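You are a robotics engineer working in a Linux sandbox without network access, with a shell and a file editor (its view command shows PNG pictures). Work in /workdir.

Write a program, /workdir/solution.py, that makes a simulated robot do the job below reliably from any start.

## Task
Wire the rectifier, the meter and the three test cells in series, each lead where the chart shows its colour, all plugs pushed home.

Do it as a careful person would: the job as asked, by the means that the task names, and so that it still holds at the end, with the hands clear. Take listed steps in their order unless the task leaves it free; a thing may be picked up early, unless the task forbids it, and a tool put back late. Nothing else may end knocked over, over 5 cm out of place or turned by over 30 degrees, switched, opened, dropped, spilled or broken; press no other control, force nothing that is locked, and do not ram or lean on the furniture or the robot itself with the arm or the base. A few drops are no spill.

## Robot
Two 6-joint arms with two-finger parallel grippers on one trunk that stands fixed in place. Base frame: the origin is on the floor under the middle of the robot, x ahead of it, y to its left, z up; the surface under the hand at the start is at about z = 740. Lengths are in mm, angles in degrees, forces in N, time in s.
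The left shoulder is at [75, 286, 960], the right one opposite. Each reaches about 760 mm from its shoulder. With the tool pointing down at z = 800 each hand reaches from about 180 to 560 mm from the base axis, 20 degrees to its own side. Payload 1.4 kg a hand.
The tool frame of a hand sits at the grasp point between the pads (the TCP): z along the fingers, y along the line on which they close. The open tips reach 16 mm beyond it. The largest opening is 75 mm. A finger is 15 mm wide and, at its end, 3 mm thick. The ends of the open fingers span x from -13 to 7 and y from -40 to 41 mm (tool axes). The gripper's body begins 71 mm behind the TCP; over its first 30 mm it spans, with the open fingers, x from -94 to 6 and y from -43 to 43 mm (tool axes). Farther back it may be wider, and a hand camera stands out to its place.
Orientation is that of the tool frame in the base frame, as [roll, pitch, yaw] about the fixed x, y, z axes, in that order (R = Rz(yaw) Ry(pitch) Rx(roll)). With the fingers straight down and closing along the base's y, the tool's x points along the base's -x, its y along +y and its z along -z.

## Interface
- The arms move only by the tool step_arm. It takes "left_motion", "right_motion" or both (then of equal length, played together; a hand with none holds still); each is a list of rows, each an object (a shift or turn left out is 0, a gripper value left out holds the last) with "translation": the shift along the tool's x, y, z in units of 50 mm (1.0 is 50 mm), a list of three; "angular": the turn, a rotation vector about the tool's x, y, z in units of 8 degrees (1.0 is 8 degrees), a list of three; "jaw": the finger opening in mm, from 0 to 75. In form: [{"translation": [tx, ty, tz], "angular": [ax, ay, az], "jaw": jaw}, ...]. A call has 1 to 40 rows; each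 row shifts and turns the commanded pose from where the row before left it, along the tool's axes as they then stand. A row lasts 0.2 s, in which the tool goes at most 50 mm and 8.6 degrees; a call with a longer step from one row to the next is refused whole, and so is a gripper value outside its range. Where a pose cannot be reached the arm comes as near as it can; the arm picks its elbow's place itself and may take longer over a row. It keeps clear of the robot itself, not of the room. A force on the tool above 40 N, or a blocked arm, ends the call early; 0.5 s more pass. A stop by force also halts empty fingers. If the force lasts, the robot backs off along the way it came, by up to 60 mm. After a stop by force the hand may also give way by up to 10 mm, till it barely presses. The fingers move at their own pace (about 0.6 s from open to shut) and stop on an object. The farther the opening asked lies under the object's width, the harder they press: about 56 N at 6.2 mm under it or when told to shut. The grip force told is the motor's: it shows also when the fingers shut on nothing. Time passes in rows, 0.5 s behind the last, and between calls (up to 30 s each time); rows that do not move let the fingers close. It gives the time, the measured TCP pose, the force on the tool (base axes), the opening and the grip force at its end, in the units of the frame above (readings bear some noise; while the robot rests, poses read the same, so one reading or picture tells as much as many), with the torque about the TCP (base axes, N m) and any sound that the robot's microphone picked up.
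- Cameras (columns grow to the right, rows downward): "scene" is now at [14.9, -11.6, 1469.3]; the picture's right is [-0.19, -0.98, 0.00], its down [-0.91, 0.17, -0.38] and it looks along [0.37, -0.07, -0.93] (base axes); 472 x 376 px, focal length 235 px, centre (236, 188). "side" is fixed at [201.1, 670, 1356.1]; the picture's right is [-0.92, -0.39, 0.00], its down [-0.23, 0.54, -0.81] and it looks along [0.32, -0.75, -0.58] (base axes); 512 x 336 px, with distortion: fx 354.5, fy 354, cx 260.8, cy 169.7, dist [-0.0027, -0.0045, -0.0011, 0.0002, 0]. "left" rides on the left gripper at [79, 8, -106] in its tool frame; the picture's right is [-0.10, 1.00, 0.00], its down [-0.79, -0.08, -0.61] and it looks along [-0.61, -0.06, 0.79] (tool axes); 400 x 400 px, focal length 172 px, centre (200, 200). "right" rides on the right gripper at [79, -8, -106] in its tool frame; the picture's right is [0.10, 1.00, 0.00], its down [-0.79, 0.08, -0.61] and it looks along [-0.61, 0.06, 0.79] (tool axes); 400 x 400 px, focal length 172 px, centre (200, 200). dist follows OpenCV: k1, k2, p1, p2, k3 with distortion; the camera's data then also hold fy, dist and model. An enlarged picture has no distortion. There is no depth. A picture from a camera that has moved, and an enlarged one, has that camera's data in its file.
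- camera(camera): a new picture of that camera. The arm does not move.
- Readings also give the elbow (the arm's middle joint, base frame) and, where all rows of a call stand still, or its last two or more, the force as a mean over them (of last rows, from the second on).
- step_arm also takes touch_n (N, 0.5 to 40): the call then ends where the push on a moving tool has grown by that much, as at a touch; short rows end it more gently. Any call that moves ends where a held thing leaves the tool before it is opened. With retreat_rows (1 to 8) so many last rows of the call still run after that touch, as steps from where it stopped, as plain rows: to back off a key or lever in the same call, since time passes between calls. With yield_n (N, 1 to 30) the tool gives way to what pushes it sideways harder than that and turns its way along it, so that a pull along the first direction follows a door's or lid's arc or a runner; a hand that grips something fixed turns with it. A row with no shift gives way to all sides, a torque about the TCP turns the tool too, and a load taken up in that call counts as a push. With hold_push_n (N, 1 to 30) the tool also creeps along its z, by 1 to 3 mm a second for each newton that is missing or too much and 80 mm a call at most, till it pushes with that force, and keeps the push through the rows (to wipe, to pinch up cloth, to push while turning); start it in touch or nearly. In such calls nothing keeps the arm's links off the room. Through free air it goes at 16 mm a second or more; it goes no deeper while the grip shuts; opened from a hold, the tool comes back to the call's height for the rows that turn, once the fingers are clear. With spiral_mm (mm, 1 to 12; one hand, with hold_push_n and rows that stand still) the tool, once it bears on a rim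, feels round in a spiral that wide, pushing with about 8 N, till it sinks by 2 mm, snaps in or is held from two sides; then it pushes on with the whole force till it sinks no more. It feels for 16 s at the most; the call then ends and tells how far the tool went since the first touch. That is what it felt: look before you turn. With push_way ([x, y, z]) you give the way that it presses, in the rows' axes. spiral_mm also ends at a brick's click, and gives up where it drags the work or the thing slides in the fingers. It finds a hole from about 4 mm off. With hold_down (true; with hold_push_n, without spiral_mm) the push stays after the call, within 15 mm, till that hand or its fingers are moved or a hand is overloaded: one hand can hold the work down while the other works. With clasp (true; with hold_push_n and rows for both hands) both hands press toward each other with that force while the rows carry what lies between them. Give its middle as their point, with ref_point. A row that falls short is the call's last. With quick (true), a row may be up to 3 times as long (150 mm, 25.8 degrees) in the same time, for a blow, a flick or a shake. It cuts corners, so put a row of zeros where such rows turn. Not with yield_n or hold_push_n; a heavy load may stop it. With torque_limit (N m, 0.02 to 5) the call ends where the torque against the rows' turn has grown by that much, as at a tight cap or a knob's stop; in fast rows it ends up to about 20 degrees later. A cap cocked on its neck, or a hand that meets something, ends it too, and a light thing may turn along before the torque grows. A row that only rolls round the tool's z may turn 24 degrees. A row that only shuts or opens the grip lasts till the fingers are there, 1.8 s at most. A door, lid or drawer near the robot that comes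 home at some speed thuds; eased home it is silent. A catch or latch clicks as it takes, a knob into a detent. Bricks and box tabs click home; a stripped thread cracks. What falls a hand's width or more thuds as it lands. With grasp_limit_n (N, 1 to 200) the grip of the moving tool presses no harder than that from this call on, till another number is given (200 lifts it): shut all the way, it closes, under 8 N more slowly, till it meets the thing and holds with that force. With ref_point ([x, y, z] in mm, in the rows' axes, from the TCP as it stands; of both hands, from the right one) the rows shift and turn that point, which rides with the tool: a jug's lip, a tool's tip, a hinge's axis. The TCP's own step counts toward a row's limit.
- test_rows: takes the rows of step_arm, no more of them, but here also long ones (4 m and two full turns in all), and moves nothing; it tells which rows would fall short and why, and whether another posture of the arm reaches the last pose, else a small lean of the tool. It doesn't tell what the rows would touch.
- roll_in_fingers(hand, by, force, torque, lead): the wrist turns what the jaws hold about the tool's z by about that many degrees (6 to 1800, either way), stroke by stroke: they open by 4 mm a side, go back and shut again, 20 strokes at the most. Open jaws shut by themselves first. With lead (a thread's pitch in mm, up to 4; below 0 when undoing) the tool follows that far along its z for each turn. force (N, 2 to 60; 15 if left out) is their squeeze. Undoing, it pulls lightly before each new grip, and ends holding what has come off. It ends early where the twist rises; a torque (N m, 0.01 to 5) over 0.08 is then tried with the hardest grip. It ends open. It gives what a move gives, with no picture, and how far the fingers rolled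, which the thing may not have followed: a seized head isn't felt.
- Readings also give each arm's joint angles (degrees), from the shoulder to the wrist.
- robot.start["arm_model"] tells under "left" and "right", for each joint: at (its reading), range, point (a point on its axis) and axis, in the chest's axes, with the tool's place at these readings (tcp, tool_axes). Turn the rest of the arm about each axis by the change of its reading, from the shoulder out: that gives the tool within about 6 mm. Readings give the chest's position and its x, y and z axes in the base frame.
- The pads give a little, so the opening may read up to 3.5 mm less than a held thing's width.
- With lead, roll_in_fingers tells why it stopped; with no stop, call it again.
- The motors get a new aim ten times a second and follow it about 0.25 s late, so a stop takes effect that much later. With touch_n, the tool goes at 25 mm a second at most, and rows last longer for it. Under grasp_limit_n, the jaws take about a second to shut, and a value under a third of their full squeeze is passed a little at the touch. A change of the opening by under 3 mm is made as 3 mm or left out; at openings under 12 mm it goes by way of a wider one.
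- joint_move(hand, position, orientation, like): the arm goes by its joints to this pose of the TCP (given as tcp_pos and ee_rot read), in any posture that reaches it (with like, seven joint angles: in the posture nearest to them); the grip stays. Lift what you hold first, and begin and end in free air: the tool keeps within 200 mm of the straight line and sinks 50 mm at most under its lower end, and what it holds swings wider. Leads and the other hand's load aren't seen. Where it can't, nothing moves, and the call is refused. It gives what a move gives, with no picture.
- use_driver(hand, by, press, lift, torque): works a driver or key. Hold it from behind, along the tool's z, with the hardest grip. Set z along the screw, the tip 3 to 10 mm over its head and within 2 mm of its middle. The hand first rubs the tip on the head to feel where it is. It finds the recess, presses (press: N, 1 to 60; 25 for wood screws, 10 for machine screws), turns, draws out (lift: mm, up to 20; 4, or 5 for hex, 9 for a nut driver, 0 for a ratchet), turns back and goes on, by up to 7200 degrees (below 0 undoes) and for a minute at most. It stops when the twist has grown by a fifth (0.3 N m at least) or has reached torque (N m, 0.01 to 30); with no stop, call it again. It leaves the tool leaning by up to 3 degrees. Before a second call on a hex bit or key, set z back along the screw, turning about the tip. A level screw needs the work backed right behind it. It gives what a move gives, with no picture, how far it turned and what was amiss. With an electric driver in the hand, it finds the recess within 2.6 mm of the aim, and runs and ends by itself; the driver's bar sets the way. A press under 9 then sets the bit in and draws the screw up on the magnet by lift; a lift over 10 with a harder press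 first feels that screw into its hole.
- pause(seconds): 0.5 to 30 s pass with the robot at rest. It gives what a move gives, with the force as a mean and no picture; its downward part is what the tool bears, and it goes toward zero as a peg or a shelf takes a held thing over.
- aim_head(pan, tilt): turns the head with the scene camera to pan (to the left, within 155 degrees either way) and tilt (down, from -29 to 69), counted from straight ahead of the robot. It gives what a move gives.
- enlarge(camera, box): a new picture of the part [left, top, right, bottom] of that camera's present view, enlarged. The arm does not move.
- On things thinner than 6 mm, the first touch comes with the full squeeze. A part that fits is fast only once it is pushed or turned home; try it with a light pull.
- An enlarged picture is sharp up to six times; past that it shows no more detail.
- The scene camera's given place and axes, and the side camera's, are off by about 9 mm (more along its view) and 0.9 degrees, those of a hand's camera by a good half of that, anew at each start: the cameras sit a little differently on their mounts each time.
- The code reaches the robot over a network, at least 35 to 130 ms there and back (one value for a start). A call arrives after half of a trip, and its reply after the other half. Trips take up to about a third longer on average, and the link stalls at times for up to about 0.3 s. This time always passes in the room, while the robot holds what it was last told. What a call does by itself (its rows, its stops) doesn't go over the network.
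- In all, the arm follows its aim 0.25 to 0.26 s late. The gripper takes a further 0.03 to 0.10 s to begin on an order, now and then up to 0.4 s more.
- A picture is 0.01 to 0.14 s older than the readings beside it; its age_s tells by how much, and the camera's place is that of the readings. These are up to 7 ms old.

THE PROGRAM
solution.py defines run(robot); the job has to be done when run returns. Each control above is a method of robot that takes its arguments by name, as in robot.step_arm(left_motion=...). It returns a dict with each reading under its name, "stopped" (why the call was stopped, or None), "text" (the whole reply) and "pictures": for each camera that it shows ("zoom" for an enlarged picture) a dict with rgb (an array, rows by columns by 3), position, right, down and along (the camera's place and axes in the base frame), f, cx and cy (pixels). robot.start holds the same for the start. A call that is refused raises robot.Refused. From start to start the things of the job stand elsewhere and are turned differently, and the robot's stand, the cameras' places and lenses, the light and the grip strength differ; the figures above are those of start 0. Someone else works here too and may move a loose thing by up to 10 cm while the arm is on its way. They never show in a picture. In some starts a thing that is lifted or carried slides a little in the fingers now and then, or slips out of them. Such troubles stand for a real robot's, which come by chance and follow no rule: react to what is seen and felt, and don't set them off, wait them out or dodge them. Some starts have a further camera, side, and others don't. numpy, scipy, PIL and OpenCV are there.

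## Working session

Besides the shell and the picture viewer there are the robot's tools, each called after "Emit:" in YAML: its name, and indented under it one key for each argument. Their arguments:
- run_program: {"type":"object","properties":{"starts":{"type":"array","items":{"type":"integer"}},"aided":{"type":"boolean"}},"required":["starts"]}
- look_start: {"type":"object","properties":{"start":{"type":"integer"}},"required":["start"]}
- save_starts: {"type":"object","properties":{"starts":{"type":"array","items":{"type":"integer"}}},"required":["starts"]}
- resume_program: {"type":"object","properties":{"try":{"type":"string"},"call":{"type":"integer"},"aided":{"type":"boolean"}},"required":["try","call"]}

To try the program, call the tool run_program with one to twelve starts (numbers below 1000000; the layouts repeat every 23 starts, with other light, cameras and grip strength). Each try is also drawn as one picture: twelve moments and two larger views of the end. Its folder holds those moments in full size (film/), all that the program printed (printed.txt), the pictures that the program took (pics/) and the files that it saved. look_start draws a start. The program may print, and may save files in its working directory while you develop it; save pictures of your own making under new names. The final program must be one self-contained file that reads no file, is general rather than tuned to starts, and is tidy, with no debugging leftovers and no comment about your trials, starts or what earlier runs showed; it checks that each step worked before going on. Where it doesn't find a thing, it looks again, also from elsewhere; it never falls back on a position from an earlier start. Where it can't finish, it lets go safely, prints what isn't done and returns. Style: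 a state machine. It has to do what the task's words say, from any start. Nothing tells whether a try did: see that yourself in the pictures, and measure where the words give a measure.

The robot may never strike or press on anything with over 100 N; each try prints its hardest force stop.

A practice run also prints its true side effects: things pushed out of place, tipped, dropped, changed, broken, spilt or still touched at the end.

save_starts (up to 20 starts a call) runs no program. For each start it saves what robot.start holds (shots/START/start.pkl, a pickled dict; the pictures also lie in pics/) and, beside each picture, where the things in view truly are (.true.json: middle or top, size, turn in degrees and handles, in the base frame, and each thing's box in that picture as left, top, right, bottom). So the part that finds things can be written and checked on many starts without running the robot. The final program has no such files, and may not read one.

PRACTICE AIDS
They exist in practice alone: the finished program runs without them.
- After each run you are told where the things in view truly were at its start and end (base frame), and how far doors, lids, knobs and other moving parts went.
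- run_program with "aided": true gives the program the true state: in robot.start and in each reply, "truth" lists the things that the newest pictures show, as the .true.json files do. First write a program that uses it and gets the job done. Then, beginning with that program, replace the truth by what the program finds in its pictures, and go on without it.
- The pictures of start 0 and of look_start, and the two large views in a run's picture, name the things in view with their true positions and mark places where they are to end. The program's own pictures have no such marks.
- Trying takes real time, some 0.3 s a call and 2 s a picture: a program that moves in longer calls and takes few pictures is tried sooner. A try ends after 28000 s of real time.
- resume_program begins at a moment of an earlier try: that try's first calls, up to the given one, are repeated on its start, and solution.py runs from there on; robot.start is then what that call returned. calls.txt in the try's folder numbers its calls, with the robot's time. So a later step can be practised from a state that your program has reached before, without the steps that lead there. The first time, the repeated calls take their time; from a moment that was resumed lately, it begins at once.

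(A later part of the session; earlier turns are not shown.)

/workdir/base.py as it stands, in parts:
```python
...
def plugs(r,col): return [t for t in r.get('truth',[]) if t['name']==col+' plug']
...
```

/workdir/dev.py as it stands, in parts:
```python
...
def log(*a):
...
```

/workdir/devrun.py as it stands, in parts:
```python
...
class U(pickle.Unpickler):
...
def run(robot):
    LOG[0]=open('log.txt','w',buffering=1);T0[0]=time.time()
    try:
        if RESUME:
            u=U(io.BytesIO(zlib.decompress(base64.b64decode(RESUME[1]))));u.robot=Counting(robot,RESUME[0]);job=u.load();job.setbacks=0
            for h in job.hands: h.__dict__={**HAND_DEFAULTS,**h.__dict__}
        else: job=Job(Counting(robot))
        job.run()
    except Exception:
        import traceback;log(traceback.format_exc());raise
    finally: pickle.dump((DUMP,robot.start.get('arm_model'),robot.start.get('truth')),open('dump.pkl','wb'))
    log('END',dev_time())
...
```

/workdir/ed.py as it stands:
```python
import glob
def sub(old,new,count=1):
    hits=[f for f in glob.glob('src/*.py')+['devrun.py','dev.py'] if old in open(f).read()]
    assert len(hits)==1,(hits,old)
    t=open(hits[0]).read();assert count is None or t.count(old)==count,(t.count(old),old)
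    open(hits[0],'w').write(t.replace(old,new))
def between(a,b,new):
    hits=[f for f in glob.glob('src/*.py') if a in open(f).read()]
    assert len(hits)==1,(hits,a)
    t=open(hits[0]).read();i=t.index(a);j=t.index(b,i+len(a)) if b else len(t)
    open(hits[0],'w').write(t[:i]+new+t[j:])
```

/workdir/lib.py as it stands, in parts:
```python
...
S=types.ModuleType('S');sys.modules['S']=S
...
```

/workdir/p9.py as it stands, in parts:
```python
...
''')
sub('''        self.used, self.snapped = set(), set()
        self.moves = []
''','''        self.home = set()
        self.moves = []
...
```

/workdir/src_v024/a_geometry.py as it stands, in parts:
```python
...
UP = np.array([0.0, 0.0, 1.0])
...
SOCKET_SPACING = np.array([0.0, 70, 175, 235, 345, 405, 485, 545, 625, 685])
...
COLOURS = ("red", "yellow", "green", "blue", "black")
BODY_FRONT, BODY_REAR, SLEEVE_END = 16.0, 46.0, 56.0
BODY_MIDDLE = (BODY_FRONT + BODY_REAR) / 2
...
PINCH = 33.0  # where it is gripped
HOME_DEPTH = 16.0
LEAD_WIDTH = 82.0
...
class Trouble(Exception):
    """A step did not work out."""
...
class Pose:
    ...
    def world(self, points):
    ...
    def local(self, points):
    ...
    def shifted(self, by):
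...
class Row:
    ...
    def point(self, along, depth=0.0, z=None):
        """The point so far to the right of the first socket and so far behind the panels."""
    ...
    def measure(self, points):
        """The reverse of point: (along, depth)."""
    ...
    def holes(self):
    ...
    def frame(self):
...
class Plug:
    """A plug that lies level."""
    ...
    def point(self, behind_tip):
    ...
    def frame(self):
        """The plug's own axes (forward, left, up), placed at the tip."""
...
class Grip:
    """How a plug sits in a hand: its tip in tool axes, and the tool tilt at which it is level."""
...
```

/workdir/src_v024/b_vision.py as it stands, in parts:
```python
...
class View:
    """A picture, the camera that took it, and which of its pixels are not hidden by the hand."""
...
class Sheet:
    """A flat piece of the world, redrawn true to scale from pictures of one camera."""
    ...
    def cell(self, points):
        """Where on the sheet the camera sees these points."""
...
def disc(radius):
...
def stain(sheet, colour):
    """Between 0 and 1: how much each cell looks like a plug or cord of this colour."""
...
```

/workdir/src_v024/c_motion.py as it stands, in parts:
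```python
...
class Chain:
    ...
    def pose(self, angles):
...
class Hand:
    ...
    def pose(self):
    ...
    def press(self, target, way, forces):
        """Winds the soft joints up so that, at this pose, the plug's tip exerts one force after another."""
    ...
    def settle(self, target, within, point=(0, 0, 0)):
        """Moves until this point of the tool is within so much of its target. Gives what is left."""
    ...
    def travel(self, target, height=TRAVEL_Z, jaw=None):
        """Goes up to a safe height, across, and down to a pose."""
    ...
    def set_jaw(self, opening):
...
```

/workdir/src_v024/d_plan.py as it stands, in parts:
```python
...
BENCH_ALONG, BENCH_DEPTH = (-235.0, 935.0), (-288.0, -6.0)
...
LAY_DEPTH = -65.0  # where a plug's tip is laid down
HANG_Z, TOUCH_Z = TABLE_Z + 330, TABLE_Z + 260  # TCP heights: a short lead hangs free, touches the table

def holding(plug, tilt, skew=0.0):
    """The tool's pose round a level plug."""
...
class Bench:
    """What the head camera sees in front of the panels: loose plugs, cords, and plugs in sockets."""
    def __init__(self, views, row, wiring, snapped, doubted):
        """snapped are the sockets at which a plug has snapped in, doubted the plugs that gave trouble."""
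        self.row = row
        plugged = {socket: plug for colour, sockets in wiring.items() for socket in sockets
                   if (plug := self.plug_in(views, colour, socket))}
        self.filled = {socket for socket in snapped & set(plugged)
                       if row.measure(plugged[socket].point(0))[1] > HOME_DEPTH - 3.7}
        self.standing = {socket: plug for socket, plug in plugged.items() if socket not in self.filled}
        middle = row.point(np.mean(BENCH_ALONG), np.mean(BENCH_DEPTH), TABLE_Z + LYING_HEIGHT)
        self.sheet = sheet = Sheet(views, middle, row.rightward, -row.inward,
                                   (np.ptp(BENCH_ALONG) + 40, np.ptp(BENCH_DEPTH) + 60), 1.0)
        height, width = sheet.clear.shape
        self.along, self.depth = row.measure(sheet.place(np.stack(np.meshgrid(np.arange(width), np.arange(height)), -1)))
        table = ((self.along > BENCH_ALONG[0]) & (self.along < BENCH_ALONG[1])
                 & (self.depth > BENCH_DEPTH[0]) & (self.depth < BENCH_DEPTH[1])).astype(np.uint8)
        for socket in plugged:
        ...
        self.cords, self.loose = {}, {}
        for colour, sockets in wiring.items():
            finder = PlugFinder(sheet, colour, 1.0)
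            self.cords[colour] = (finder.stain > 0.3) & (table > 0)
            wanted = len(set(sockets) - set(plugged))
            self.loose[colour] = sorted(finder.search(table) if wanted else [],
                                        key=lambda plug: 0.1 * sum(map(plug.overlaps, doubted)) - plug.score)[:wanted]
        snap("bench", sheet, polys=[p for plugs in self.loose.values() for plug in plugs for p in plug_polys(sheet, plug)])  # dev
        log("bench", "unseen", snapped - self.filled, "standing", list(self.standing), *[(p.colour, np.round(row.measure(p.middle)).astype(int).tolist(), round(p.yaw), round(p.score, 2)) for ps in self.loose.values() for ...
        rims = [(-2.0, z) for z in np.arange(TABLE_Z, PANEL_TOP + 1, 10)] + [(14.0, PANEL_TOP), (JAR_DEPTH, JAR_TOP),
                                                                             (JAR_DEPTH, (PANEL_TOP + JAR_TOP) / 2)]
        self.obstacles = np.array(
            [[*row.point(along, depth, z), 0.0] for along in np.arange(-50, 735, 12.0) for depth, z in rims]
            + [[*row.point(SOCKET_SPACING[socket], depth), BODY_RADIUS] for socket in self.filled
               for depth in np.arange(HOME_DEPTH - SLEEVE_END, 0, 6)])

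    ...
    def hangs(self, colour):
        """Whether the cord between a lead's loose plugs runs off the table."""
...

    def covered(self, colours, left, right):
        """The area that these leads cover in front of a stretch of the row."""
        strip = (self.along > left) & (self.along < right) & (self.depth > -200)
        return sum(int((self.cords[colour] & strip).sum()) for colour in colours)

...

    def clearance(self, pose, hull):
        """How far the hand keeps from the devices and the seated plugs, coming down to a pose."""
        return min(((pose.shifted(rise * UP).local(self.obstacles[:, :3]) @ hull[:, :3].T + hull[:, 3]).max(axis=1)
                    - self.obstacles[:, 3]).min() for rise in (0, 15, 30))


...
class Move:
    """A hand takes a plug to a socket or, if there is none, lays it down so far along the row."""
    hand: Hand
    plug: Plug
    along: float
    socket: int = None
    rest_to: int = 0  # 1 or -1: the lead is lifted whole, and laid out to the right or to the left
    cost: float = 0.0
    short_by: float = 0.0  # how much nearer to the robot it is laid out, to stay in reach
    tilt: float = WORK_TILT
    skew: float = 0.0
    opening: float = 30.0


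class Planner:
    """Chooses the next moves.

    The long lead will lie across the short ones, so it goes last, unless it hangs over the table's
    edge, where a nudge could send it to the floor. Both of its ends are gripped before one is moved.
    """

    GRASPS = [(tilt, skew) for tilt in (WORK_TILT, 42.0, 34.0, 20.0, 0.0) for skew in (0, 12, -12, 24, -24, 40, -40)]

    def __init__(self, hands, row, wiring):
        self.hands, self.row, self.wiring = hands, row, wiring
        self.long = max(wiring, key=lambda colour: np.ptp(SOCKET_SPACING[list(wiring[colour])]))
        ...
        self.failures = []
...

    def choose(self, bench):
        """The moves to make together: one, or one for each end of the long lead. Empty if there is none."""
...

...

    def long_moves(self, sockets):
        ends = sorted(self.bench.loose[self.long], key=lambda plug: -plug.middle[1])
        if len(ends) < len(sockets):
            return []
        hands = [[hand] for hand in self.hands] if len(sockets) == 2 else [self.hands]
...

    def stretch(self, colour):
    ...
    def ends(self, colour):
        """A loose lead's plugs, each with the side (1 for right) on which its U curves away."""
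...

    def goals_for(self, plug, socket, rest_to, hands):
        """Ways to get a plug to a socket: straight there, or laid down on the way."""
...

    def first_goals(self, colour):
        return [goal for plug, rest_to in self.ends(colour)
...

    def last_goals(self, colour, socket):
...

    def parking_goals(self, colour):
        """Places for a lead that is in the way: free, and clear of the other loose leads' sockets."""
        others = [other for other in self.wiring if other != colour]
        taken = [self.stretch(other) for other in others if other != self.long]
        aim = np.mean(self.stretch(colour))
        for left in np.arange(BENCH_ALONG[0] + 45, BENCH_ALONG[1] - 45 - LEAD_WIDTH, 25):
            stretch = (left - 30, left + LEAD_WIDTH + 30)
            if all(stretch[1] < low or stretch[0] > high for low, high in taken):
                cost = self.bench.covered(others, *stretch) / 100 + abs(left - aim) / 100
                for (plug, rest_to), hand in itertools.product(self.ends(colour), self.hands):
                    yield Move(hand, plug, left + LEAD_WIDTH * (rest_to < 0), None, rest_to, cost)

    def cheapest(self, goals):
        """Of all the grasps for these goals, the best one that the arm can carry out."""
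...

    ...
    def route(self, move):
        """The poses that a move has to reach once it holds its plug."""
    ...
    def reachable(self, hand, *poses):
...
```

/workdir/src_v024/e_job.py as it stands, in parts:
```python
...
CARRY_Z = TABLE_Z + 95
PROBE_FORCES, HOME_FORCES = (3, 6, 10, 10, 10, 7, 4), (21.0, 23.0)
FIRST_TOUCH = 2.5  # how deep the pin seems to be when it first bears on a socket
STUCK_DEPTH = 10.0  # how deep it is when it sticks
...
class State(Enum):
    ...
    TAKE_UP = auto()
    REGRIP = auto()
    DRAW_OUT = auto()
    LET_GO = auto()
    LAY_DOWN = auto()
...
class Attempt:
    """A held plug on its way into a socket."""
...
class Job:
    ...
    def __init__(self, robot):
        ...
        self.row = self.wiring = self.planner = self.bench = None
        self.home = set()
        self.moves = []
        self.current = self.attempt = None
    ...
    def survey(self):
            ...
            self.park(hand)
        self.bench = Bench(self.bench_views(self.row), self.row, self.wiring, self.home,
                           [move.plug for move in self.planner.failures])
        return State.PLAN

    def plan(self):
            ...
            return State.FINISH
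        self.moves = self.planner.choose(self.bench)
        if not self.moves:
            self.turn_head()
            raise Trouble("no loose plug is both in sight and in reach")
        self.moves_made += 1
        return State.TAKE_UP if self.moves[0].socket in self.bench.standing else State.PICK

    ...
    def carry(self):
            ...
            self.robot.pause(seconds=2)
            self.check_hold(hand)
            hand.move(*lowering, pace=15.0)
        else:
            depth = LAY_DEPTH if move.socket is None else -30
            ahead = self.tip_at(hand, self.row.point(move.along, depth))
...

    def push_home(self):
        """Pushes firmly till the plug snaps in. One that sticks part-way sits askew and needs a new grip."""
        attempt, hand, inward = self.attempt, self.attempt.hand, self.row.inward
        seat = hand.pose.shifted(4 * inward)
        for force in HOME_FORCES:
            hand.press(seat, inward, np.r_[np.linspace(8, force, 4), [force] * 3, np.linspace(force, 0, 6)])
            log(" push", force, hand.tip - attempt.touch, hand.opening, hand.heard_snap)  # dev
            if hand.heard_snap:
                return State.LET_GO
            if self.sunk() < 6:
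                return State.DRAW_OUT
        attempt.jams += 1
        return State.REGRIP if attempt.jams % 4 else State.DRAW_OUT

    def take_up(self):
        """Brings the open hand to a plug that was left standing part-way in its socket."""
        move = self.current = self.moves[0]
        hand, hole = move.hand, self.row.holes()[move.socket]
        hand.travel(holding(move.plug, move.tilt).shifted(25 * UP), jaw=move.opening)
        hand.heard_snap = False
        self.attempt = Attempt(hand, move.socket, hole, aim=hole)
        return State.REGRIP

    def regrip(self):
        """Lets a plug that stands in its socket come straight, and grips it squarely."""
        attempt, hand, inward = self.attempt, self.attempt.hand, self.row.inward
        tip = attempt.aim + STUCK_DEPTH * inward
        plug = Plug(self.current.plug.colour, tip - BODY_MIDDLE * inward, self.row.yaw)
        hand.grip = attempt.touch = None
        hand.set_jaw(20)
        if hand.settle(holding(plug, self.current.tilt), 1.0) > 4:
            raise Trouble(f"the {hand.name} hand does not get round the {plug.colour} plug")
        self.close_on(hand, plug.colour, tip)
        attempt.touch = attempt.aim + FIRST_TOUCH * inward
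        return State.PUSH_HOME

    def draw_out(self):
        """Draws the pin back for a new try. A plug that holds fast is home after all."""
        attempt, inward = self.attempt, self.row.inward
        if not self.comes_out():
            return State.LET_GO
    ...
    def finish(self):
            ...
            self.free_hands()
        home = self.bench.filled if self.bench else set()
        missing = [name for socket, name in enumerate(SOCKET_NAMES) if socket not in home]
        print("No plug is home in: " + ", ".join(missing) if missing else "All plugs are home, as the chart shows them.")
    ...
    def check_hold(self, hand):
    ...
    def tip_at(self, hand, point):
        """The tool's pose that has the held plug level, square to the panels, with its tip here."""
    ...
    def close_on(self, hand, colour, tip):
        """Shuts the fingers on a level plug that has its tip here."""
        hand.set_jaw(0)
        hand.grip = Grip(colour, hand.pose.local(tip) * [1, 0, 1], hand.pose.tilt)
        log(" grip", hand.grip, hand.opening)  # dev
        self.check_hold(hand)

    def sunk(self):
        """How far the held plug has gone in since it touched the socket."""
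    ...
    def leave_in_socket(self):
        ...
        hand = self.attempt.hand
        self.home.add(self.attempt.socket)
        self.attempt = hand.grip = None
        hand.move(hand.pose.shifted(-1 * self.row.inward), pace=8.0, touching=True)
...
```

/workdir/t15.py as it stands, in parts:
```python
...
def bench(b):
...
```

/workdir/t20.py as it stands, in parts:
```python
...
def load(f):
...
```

```bash
cd /workdir && cat > surveys.py <<'E'
from lib import *
import re,io,zlib,json,os
def pic(d,n):
    j=json.load(open('%s/pics/%03d_zoom.json'%(d,n)));j['rgb']=cv2.imread('%s/pics/%03d_zoom.png'%(d,n))[...,::-1];return j
def job_at(d,n,name='SURVEY'):
    u=S.U(io.BytesIO(zlib.decompress(open('%s/state_%04d_%s.pkl'%(d,n,name),'rb').read())));u.robot=None;return u.load()
def surveys(d):
    L=open(d+'/log.txt').read()
    for a,b in re.findall(r'== SURVEY call (\d+)(?:(?!== ).|\n)*?== PLAN call (\d+)',L):
        a,b=int(a),int(b);job=job_at(d,a)
        for off in (0,1):
            if all(os.path.exists('%s/pics/%03d_zoom.json'%(d,n+off)) for n in range(b-2,b+1)): break
        vs=[S.View(pic(d,n+off)) for n in range(b-2,b+1)]
        for v in vs: v.camera=v.camera@job.head_error
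        yield a,job,vs
E
cat > t28.py <<'E'
from surveys import *
T=[]
for d,al,dp in (('024_start40',75,-250),('024_start44',400,-280),('024_start39',550,-275),('024_start42',240,-265),('024_start45',400,-240),('024_start49',170,-200)):
    a,job,vs=next(surveys('runs/'+d));row=job.row
    s=S.Sheet(vs,row.point(al,dp,745.5),row.rightward,-row.inward,(120,80),1.0)
    C=[S.stain(s,c) for c in S.COLOURS]
    m=np.dstack([C[0]+C[1],C[1]+C[2],C[3]])*255+C[4][...,None]*110
    T.append(cv2.resize(np.vstack([s.rgb*1.3,m]).clip(0,255).astype(np.uint8),None,fx=2.2,fy=2.2,interpolation=cv2.INTER_NEAREST))
cv2.imwrite('v/a.png',np.hstack(T)[...,::-1])
E
python3 t28.py
```

```text
Traceback (most recent call last):
  File "/workdir/t28.py", line 4, in <module>
    a,job,vs=next(surveys('runs/'+d));row=job.row
             ~~~~^^^^^^^^^^^^^^^^^^^^
  File "/workdir/surveys.py", line 13, in surveys
    vs=[S.View(pic(d,n+off)) for n in range(b-2,b+1)]
               ~~~^^^^^^^^^
  File "/workdir/surveys.py", line 4, in pic
    j=json.load(open('%s/pics/%03d_zoom.json'%(d,n)));j['rgb']=cv2.imread('%s/pics/%03d_zoom.png'%(d,n))[...,::-1];return j
                ~~~~^^^^^^^^^^^^^^^^^^^^^^^^^^^^^^^^
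FileNotFoundError: [Errno 2] No such file or directory: 'runs/024_start40/pics/076_zoom.json'
```

View /workdir/v/a.png

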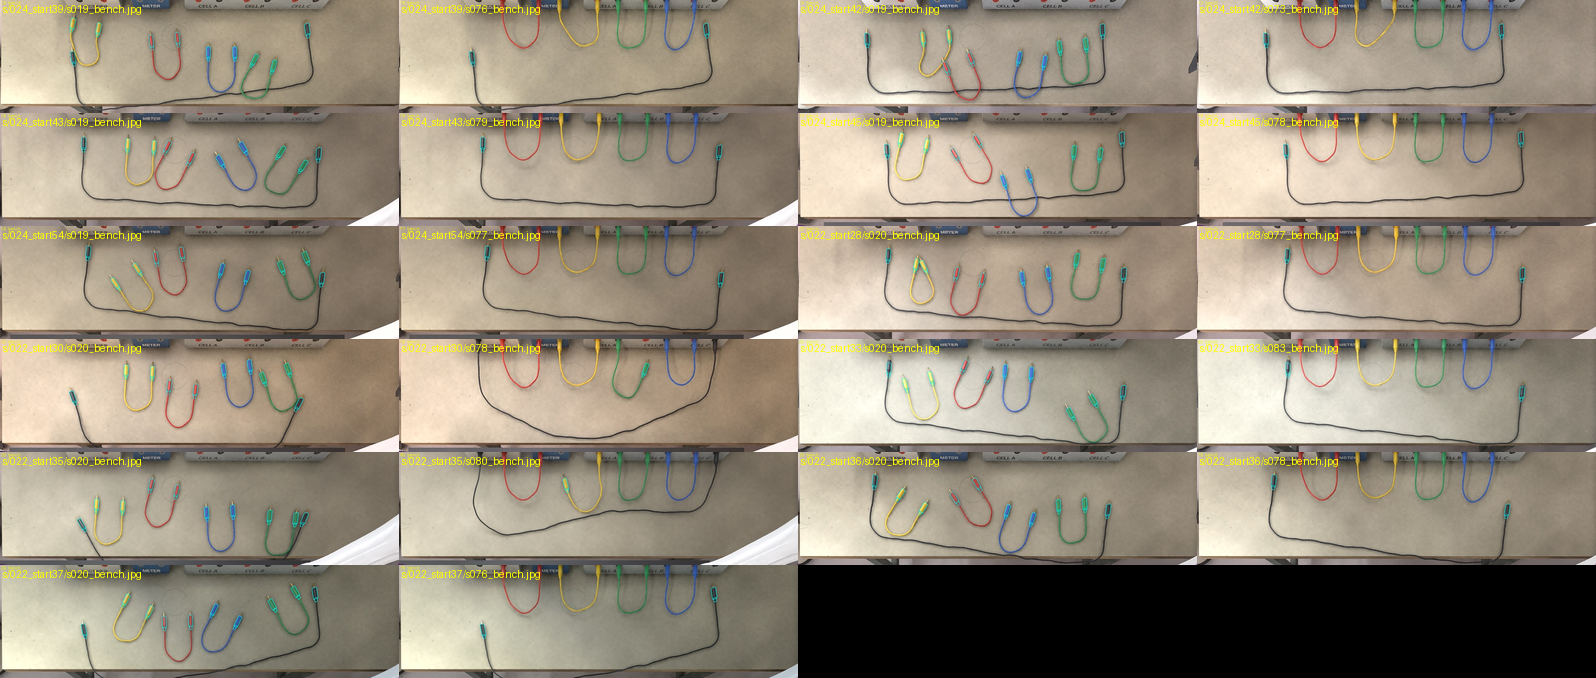

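```bash
cd /workdir && cat > surveys.py <<'E'
from lib import *
import re,io,zlib,json,os
def pic(f):
    j=json.load(open(f));j['rgb']=cv2.imread(f[:-4]+'png')[...,::-1];return j
def job_at(d,n,name='SURVEY'):
    u=S.U(io.BytesIO(zlib.decompress(open('%s/state_%04d_%s.pkl'%(d,n,name),'rb').read())));u.robot=None;return u.load()
def surveys(d):
    L=open(d+'/log.txt').read()
    calls=[int(l.split()[0]) for l in open(d+'/calls.txt') if l.rstrip().endswith('enlarge')]
    files=sorted(glob.glob(d+'/pics/*_zoom.json'),key=lambda f:int(f.split('/')[-1].split('_')[0]));assert len(files)==len(calls),(len(files),len(calls))
    F=dict(zip(calls,files))
    for a,b in re.findall(r'== SURVEY call (\d+)[^=]*== PLAN call (\d+)',L):
        a,b=int(a),int(b);job=job_at(d,a)
        vs=[S.View(pic(F[n])) for n in range(b-2,b+1)]
        for v in vs: v.camera=v.camera@job.head_error
        yield a,job,vs
E
python3 t28.py
```

```text
(no output)
```

View /workdir/v/a.png

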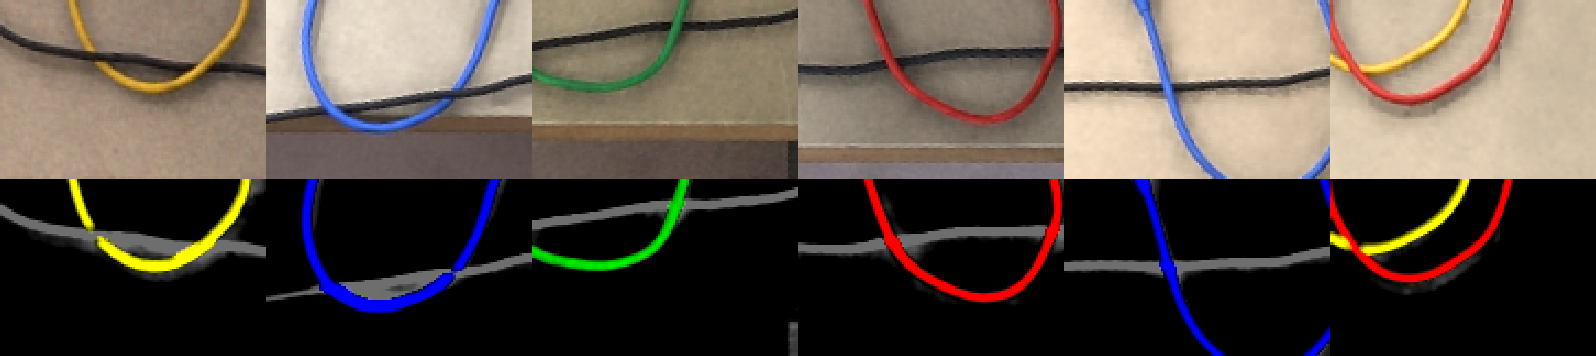

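```bash
cd /workdir && cat > t29.py <<'E'
from surveys import *
import multiprocessing as mp
def one(d):
    try: a,job,vs=next(surveys(d))
    except Exception as e: return d+' none'
    b=S.Bench(vs,job.row,job.wiring,set(),[]);o=[]
    for c in S.COLOURS[:4]:
        vivid=np.ptp(b.sheet.rgb,axis=2)*b.cords[c];ref=np.median(vivid[vivid>0])
        if len(b.loose[c])<2: o.append('%s ?'%c);continue
        best=0
        for t in np.arange(.1,1.3,.05):
            _,p=cv2.connectedComponents(np.uint8(vivid>t*ref))
            if (np.bincount(p.ravel())[1:]>60).sum()>1: break
            best=t
        o.append('%s %.2f'%(c[0:3],best))
    return d[5:]+' '+' '.join(o)
if __name__=='__main__':
    for l in mp.Pool(2).map(one,sorted(glob.glob('runs/02[24]_*'))): print(l)
E
python3 t29.py
```

```text
022_start25 red 0.95 yel 1.05 gre 0.00 blu 1.00
022_start27 red 0.95 yel 1.00 gre 0.95 blu 0.95
022_start28 red 0.95 yel 0.90 gre 0.85 blu 0.90
022_start29 red 0.95 yel 0.95 gre 0.95 blu 0.95
022_start30 red 1.05 yel 1.00 gre 0.90 blu 1.00
runs/022_start31 none
022_start33 red 0.90 yel 0.95 gre 0.65 blu 1.00
022_start34 red 1.00 yel 1.00 gre 0.95 blu 0.95
022_start35 red 0.95 yel 1.00 gre 0.75 blu 0.95
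022_start36 red 0.95 yel 1.05 gre 0.95 blu 1.00
022_start37 red 0.90 yel 1.00 gre 0.80 blu 0.95
022_start38 red 0.85 yel 0.00 gre 0.80 blu 0.90
024_start39 red 0.95 yel 0.95 gre 1.00 blu 0.95
024_start40 red 0.95 yel 0.00 gre 0.90 blu 0.90
024_start41 red 0.85 yel 0.90 gre 0.90 blu 1.00
024_start42 red 0.90 yel 0.00 gre 0.80 blu 0.95
024_start43 red 0.90 yel 0.95 gre 0.85 blu 0.95
024_start44 red 0.95 yel 1.00 gre 0.85 blu 0.00
024_start45 red 0.90 yel 1.00 gre 0.90 blu 1.00
024_start46 red 1.00 yel 1.00 gre 0.90 blu 0.95
024_start47 red 1.00 yel 1.10 gre 0.00 blu 1.00
024_start49 red 1.00 yel 0.00 gre 0.40 blu 1.00
024_start50 red 0.95 yel 1.00 gre 0.90 blu 1.00
024_start54 red 0.90 yel 0.80 gre 0.85 blu 0.95
```

```bash
cd /workdir && cat > p12.py <<'E'
from ed import *
# ---- bench
sub('''        self.filled = {socket for socket in snapped & set(plugged)
                       if row.measure(plugged[socket].point(0))[1] > HOME_DEPTH - 3.7}
''','''        self.filled = {socket: plug for socket, plug in plugged.items()
                       if socket in snapped and row.measure(plug.point(0))[1] > HOME_DEPTH - 3.7}
''')
sub('snapped - self.filled, "standing"','snapped - set(self.filled), "standing"')
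between("    def covered(self","    def clearance",'''    def lying_on(self, colour):
        """The leads that lie across a loose short one, which then shows in pieces."""
        vivid = np.ptp(self.sheet.rgb, axis=2) * self.cords[colour]
        if len(self.loose[colour]) < 2 or not vivid.any():
            return []
        _, pieces = cv2.connectedComponents(np.uint8(vivid > 0.55 * np.median(vivid[vivid > 0])))
        large = np.flatnonzero(np.bincount(pieces.ravel())[1:] > 60) + 1
        gaps = sum(cv2.dilate(np.uint8(pieces == piece), disc(8)) for piece in large) > 1
        shares = {other: (cords & gaps).sum() for other, cords in self.cords.items() if other != colour}
        log(" lying on", colour, len(large), shares) if len(large) > 1 else 0  # dev
        return [other for other, share in shares.items() if share > 8]

    def covered(self, colours, left, right, depth=-200.0):
        """The area that these leads cover in front of a stretch of the row."""
        strip = (self.along > left) & (self.along < right) & (self.depth > depth)
        return sum(int((self.cords[colour] & strip).sum()) for colour in colours)

    def cords_by(self, plug, behinds, lefts):
        """Whether there is a cord at each of these places beside a plug: on its left, and on its right."""
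        points = plug.frame.world([[[-behind, side * left, -3.0] for behind in behinds for left in lefts]
                                   for side in (1, -1)])
        cells = np.clip(np.round(self.sheet.cell(points)).astype(int), 0, np.array(self.along.shape[::-1]) - 1)
        return sum(cords[cells[..., 1], cells[..., 0]] for cords in self.cords.values()) > 0

    def clutter(self, plug, opening):
        """How much lies where the fingers' ends would close, or across the plug, from 0 to 1.5."""
        under_fingers = self.cords_by(plug, np.arange(PINCH - 10, PINCH + 10, 2), np.arange(9.5, opening / 2 + 5))
        across = self.cords_by(plug, np.arange(-8, BODY_REAR), [10.0, 13.0]).sum(axis=1) > 4
        return under_fingers.mean() + 0.5 * across.all()

''')
sub('''    socket: int = None
    rest_to''','''    socket: int = None
    rest_to''')
sub('''    opening: float = 30.0
''','''    opening: float = 30.0
    source: int = None  # the socket in which the plug stands, if it does
''')
between("    The long lead will lie across","    GRASPS =",'''    The long lead will lie across the short ones, so it goes last, unless it could be sent to the
    floor: where it hangs over the table's edge, or lies on a lead that has to be lifted. Both of
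    its ends are gripped before one is moved.
    """

''')
between("    def choose(self","    def long_moves",'''    def choose(self, bench, stuck):
        """The moves to make together: one, or one for each end of the long lead. Empty if there is none.

        stuck says that the last look showed no move, so that rougher ones are called for.
        """
        self.bench = bench
        if bench.standing:
            return self.socket_moves(bench.standing, unplug=False)
        missing = {colour: [k for k in sockets if k not in bench.filled] for colour, sockets in self.wiring.items()}
        long = missing.pop(self.long)
        begun = {colour: sockets[0] for colour, sockets in missing.items() if len(sockets) == 1}
        fresh = {colour: bench.lying_on(colour) for colour, sockets in missing.items() if len(sockets) == 2}
        at_risk = len(bench.loose[self.long]) == 2 and (bench.hangs(self.long) or self.long in sum(fresh.values(), []))
        long_now = len(long) == 1 or at_risk or not (begun or fresh)
        moves = long_now and self.long_moves(long) or self.short_moves(begun, fresh)
        if stuck and not moves:
            moves = self.rescue_moves(begun, fresh) or self.long_moves(long)
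        return moves

    def short_moves(self, begun, fresh):
        """Finishes a lead, or begins one whose place is free, or clears a lead out of another's way.

        begun gives the free socket of each half-plugged lead, fresh what lies on each loose one.
        """
        blockers = {colour: {other for other in fresh if other != colour and (
            other in fresh[colour] or self.bench.covered([other], *self.stretch(colour)) > 60)} for colour in fresh}
        for goals in ([goal for colour, socket in begun.items() for goal in self.last_goals(colour, socket)],
                      [goal for colour in fresh if not blockers[colour] for goal in self.first_goals(colour)],
                      [goal for colour in fresh if any(colour in others for others in blockers.values())
                       for goal in self.parking_goals(colour)],
                      [goal for colour in fresh for goal in self.first_goals(colour)]):
            move = self.cheapest(replace(goal, cost=goal.cost + 15 * bool(fresh.get(goal.plug.colour))) for goal in goals)
            if move:
                return [move]
        return []

    def rescue_moves(self, begun, fresh):
        """Lifts a lead that has an end out of sight or reach by its other end, and lays it out afresh."""
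        move = self.cheapest(goal for colour in fresh for plug in self.bench.loose[colour]
                             for socket, rest_to in zip(self.wiring[colour], (1, -1))
                             for goal in self.goals_for(plug, socket, rest_to, self.hands) if goal.socket is None)
        seated = {socket: plug for socket, plug in self.bench.filled.items() if plug.colour in begun}
        return [move] if move else self.socket_moves(seated, unplug=True)

    def socket_moves(self, plugs, unplug):
        """Takes one of these plugs that stand in sockets, to push it home or to pull it out."""
        for (socket, plug), short_by in itertools.product(plugs.items(), SHORT_BY):
            for hand in self.hands if plug.middle[1] > 0 else self.hands[::-1]:
                move = Move(hand, plug, SOCKET_SPACING[socket], socket, source=socket)
                if unplug:
                    rest_to = 1 if socket == self.wiring[plug.colour][0] else -1
                    move = replace(move, socket=None, rest_to=rest_to, short_by=short_by)
                if self.reachable(hand, holding(plug, move.tilt), *self.route(move)):
                    log("plan", hand.name, plug.colour, "from", socket, "->", move.along, move.socket, "rest", move.rest_to)  # dev
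                    return [move]
        return []

''')
sub("        if len(ends) < len(sockets):\n","        if not sockets or len(ends) < len(sockets):\n")
between("    def goals_for(self","    def first_goals",'''    def crowding(self, colour, along, rest_to):
        """The cost of laying a lead out over the others."""
        left, right = sorted([along - 25 * rest_to, along + (LEAD_WIDTH + 25) * rest_to])
        short = [other for other in self.wiring if other not in (colour, self.long)]
        return (self.bench.covered([self.long], left, right) / 100 + self.bench.covered(short, left, right, -250) / 50
                if rest_to else 0.0)

    def goals_for(self, plug, socket, rest_to, hands):
        """Ways to get a plug to a socket: straight there, or laid down on the way."""
        along = SOCKET_SPACING[socket]
        between = self.row.measure(np.zeros(3))[0] - rest_to * LEAD_WIDTH / 2
        places = [(along, socket, 0), (along, None, 12)] + [(between + side, None, 24) for side in (0, 40, -40) if rest_to]
        for place, into, cost in places:
            cost += self.crowding(plug.colour, place, rest_to)
            for hand, short_by in itertools.product(hands, SHORT_BY if rest_to else (0,)):
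                yield Move(hand, plug, place, into, rest_to, cost + short_by / 5, short_by)

''')
between("    def parking_goals(self","    def cheapest",'''    def parking_goals(self, colour):
        """Places for a lead that is in the way: free, and clear of the other short leads' sockets."""
        others = [other for other in self.wiring if other not in (colour, self.long)]
        aim = np.mean(self.stretch(colour))
        for left in np.arange(BENCH_ALONG[0] + 45, BENCH_ALONG[1] - 45 - LEAD_WIDTH, 25):
            low, high = left - 30, left + LEAD_WIDTH + 30
            if (all(high < first or low > last for first, last in map(self.stretch, others))
                    and self.bench.covered(others, low, high, -250) < 60):
                cost = self.crowding(colour, left, 1) + abs(left - aim) / 100
                for (plug, rest_to), hand in itertools.product(self.ends(colour), self.hands):
                    yield Move(hand, plug, left + LEAD_WIDTH * (rest_to < 0), None, rest_to, cost)

''')
sub("HANG_Z, TOUCH_Z =","SHORT_BY = (0.0, 20.0, 45.0)\nHANG_Z, TOUCH_Z =")
# ---- job
sub("        self.home = set()\n","        self.snapped = set()\n        self.stuck = False\n")
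sub("self.wiring, self.home,\n                           [move.plug for move in self.planner.failures])\n",
    "self.wiring, self.snapped,\n                           [move.plug for move in self.planner.failures])\n        self.snapped -= set(self.bench.standing)\n")
sub('''        self.moves = self.planner.choose(self.bench)
        if not self.moves:
''','''        self.moves = self.planner.choose(self.bench, self.stuck)
        self.stuck = not self.moves
        if self.stuck:
''')
sub("State.TAKE_UP if self.moves[0].socket in self.bench.standing else State.PICK","State.PICK if self.moves[0].source is None else State.TAKE_UP")
between("    def push_home(self","    def draw_out",'''    def push_home(self):
        """Pushes firmly. A plug that goes in askew sticks short of home, so the last push follows a new grip."""
        attempt, hand, inward = self.attempt, self.attempt.hand, self.row.inward
        seat = hand.pose.shifted(4 * inward)
        for force in HOME_FORCES:
            hand.press(seat, inward, np.r_[np.linspace(8, force, 4), force, force, np.linspace(force, 0, 6)])
            log(" push", force, hand.tip - attempt.touch, hand.opening, hand.heard_snap)  # dev
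            if attempt.socket in self.snapped:
                return State.LET_GO
            if hand.heard_snap:
                self.snapped.add(attempt.socket)
                return State.REGRIP
            if self.sunk() < 6:
                return State.DRAW_OUT
        attempt.jams += 1
        return State.REGRIP if attempt.jams % 4 else State.DRAW_OUT

    def take_up(self):
        """Brings the open hand over a plug that stands in a socket."""
        move = self.current = self.moves[0]
        hand, hole = move.hand, self.row.holes()[move.source]
        hand.travel(holding(move.plug, move.tilt).shifted(25 * UP), jaw=move.opening)
        hand.heard_snap = False
        self.attempt = Attempt(hand, move.source, hole, aim=hole)
        return State.REGRIP

    def regrip(self):
        """Lets a plug that stands in its socket come straight, and grips it squarely."""
        attempt, hand, inward = self.attempt, self.attempt.hand, self.row.inward
        tip = attempt.aim + (HOME_DEPTH if attempt.socket in self.snapped else STUCK_DEPTH) * inward
        plug = Plug(self.current.plug.colour, tip - BODY_MIDDLE * inward, self.row.yaw)
        hand.grip = attempt.touch = None
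        hand.set_jaw(20)
        if hand.settle(holding(plug, self.current.tilt), 1.2) > 4:
            raise Trouble(f"the {hand.name} hand does not get round the {plug.colour} plug")
        self.close_on(hand, plug.colour, tip)
        attempt.touch = attempt.aim + FIRST_TOUCH * inward
        return State.UNPLUG if self.current.socket is None else State.PUSH_HOME

    def unplug(self):
        """Pulls a seated plug straight out."""
        attempt, hand = self.attempt, self.attempt.hand
        hand.press(hand.pose, self.row.inward, PULL_FORCES)
        log(" pull", hand.tip - attempt.touch, hand.opening)  # dev
        if self.sunk() > 3:
            raise Trouble(f"the {hand.grip.colour} plug does not come out")
        self.snapped.discard(attempt.socket)
        self.attempt = None
        hand.move(self.tip_at(hand, attempt.hole - 30 * self.row.inward), pace=15.0)
        self.check_hold(hand)
        return State.CARRY

''')
sub("    REGRIP = auto()\n","    REGRIP = auto()\n    UNPLUG = auto()\n")
sub("PROBE_FORCES, HOME_FORCES = (3, 6, 10, 10, 10, 7, 4), (21.0, 23.0)","PROBE_FORCES, HOME_FORCES, PULL_FORCES = (3, 6, 10, 10, 10, 7, 4), (21.0, 23.0), (-5, -10, -15, -15, -15, -8)")
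sub("        self.home.add(self.attempt.socket)\n","        self.snapped.add(self.attempt.socket)\n")
sub('''        hand.grip = Grip(colour, hand.pose.local(tip) * [1, 0, 1], hand.pose.tilt)
        log(" grip", hand.grip, hand.opening)  # dev
        self.check_hold(hand)
''','''        self.check_hold(hand)
        hand.grip = Grip(colour, hand.pose.local(tip) * [1, 0, 1], hand.pose.tilt)
        log(" grip", hand.grip, hand.opening)  # dev
''')
sub("        home = self.bench.filled if self.bench else set()\n","        home = self.bench.filled if self.bench else {}\n")
sub("job.setbacks=0","job.setbacks=0;job.__dict__={'stuck':False,'snapped':job.__dict__.get('home'),**job.__dict__}")
E
python3 p12.py && python3 build.py && cat > t30.py <<'E'
from surveys import *
import multiprocessing as mp
def one(d):
    o=[]
    try:
      for a,job,vs in surveys(d):
        b=S.Bench(vs,job.row,job.wiring,job.home,[])
        for c in S.COLOURS[:4]:
            if b.lying_on(c): o.append('%d:%s<%s'%(a,c,','.join(b.lying_on(c))))
        for ps in b.loose.values():
            for p in ps:
                if b.clutter(p,30)>=.5: o.append('%d:x%s%d'%(a,p.colour[:3],job.row.measure(p.middle)[0]))
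    except Exception as e: o.append(repr(e))
    return d[5:]+' '+' '.join(o[:14])
if __name__=='__main__':
    for l in mp.Pool(2).map(one,sorted(glob.glob('runs/024_*'))): print(l)
E
time python3 t30.py
```

```text
1677 lines
024_start39 75:xyel-34
024_start40 74:yellow<black 94:red<black 94:yellow<black 94:green<black 94:blue<black 94:xbla-69 129:yellow<black 129:green<black 129:blue<black 129:xbla562 129:xbla-66 164:yellow<black 164:green<black 164:blue<black
024_start41 139:green<black 164:green<black
024_start42 74:yellow<red 74:xred193 94:yellow<red 94:xred193 127:yellow<red 127:xred193 175:yellow<red 175:xred193 205:yellow<red 205:xred193 236:yellow<red 236:xred193
024_start43 
024_start44 295:xblu459 332:xgre601 403:xgre601 445:xgre601 454:xgre600 461:xgre601 468:xgre611 475:xgre601 482:xgre600 489:xgre601 503:xgre601 510:xgre601 517:xgre601
024_start45 
024_start46 145:green<black 169:green<black 211:red<black 211:yellow<black 239:red<black 239:yellow<black 272:red<black 272:yellow<black 305:red<black 305:yellow<black 329:yellow<black
024_start47 74:green<yellow,black 74:xbla657 180:green<black 204:green<black 233:red<black 233:yellow<black 272:red<black 272:yellow<black 308:red<black 308:yellow<black 347:red<black 347:yellow<black 382:red<black 382:yellow<black
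024_start49 76:yellow<red 76:green<black 194:yellow<red 194:green<black 259:green<black 292:green<black 346:green<black 387:green<black 408:green<black 408:xblu821 449:xblu821
024_start50 130:green<black 154:green<black 154:xblu821 197:xblu821 233:xblu821
024_start54 
real	4m41.849s
user	8m49.062s
sys	0m3.050s
```

```bash
cd /workdir; ls; wc -l src/*; cat build.py
```

```text
base.py
benches.pkl
build.py
dev.py
devrun.py
ed.py
kin.py
lg.sh
lib.py
mont.py
off.py
p1.py
p10.py
p11.py
p12.py
p2.py
p3.py
p4.py
p5.py
p6.py
p7.py
p8.py
p9.py
pics
reach.py
runs
shots
show12.py
show12b.py
solution.py
src
src_v021
src_v022
src_v022b
src_v024
start0
surveys.py
t1.py
t10.py
t11.py
t12.py
t13.py
t14.py
t15.py
t16.py
t17.py
t18.py
t19.py
t2.py
t20.py
t21.py
t22.py
t23.py
t24.py
t25.py
t26.py
t27.py
t28.py
t29.py
t3.py
t30.py
t4.py
t5.py
t6.py
t7.py
t8.py
t9.py
v
x_a.py
x_b.py
x_c.py
x_fric.py
x_meas.py
x_push.py
  184 src/a_geometry.py
  375 src/b_vision.py
  237 src/c_motion.py
  322 src/d_plan.py
  478 src/e_job.py
 1596 total
import sys,glob,re,base64
def extra(f):
    if f.endswith('.py'): return open(f).read()
    return '\nRESUME=(%d,%r)\n'%(int(f.split('state_')[1][:4]),base64.b64encode(open(f,'rb').read()))
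text=''.join(open(f).read() for f in sorted(glob.glob('src/[a-e]_*.py')))
if sys.argv[1:2]==['final']:
    text=''.join(l for l in text.splitlines(True) if not l.rstrip().endswith('# dev'))
    text=re.sub(r'\n{4,}','\n\n\n',text)
else:
    text+=open('dev.py').read()+open('devrun.py').read()+''.join(extra(f) for f in sys.argv[1:])
open('solution.py','w').write(text);compile(text,'s','exec');print(len(text.splitlines()),'lines')
```

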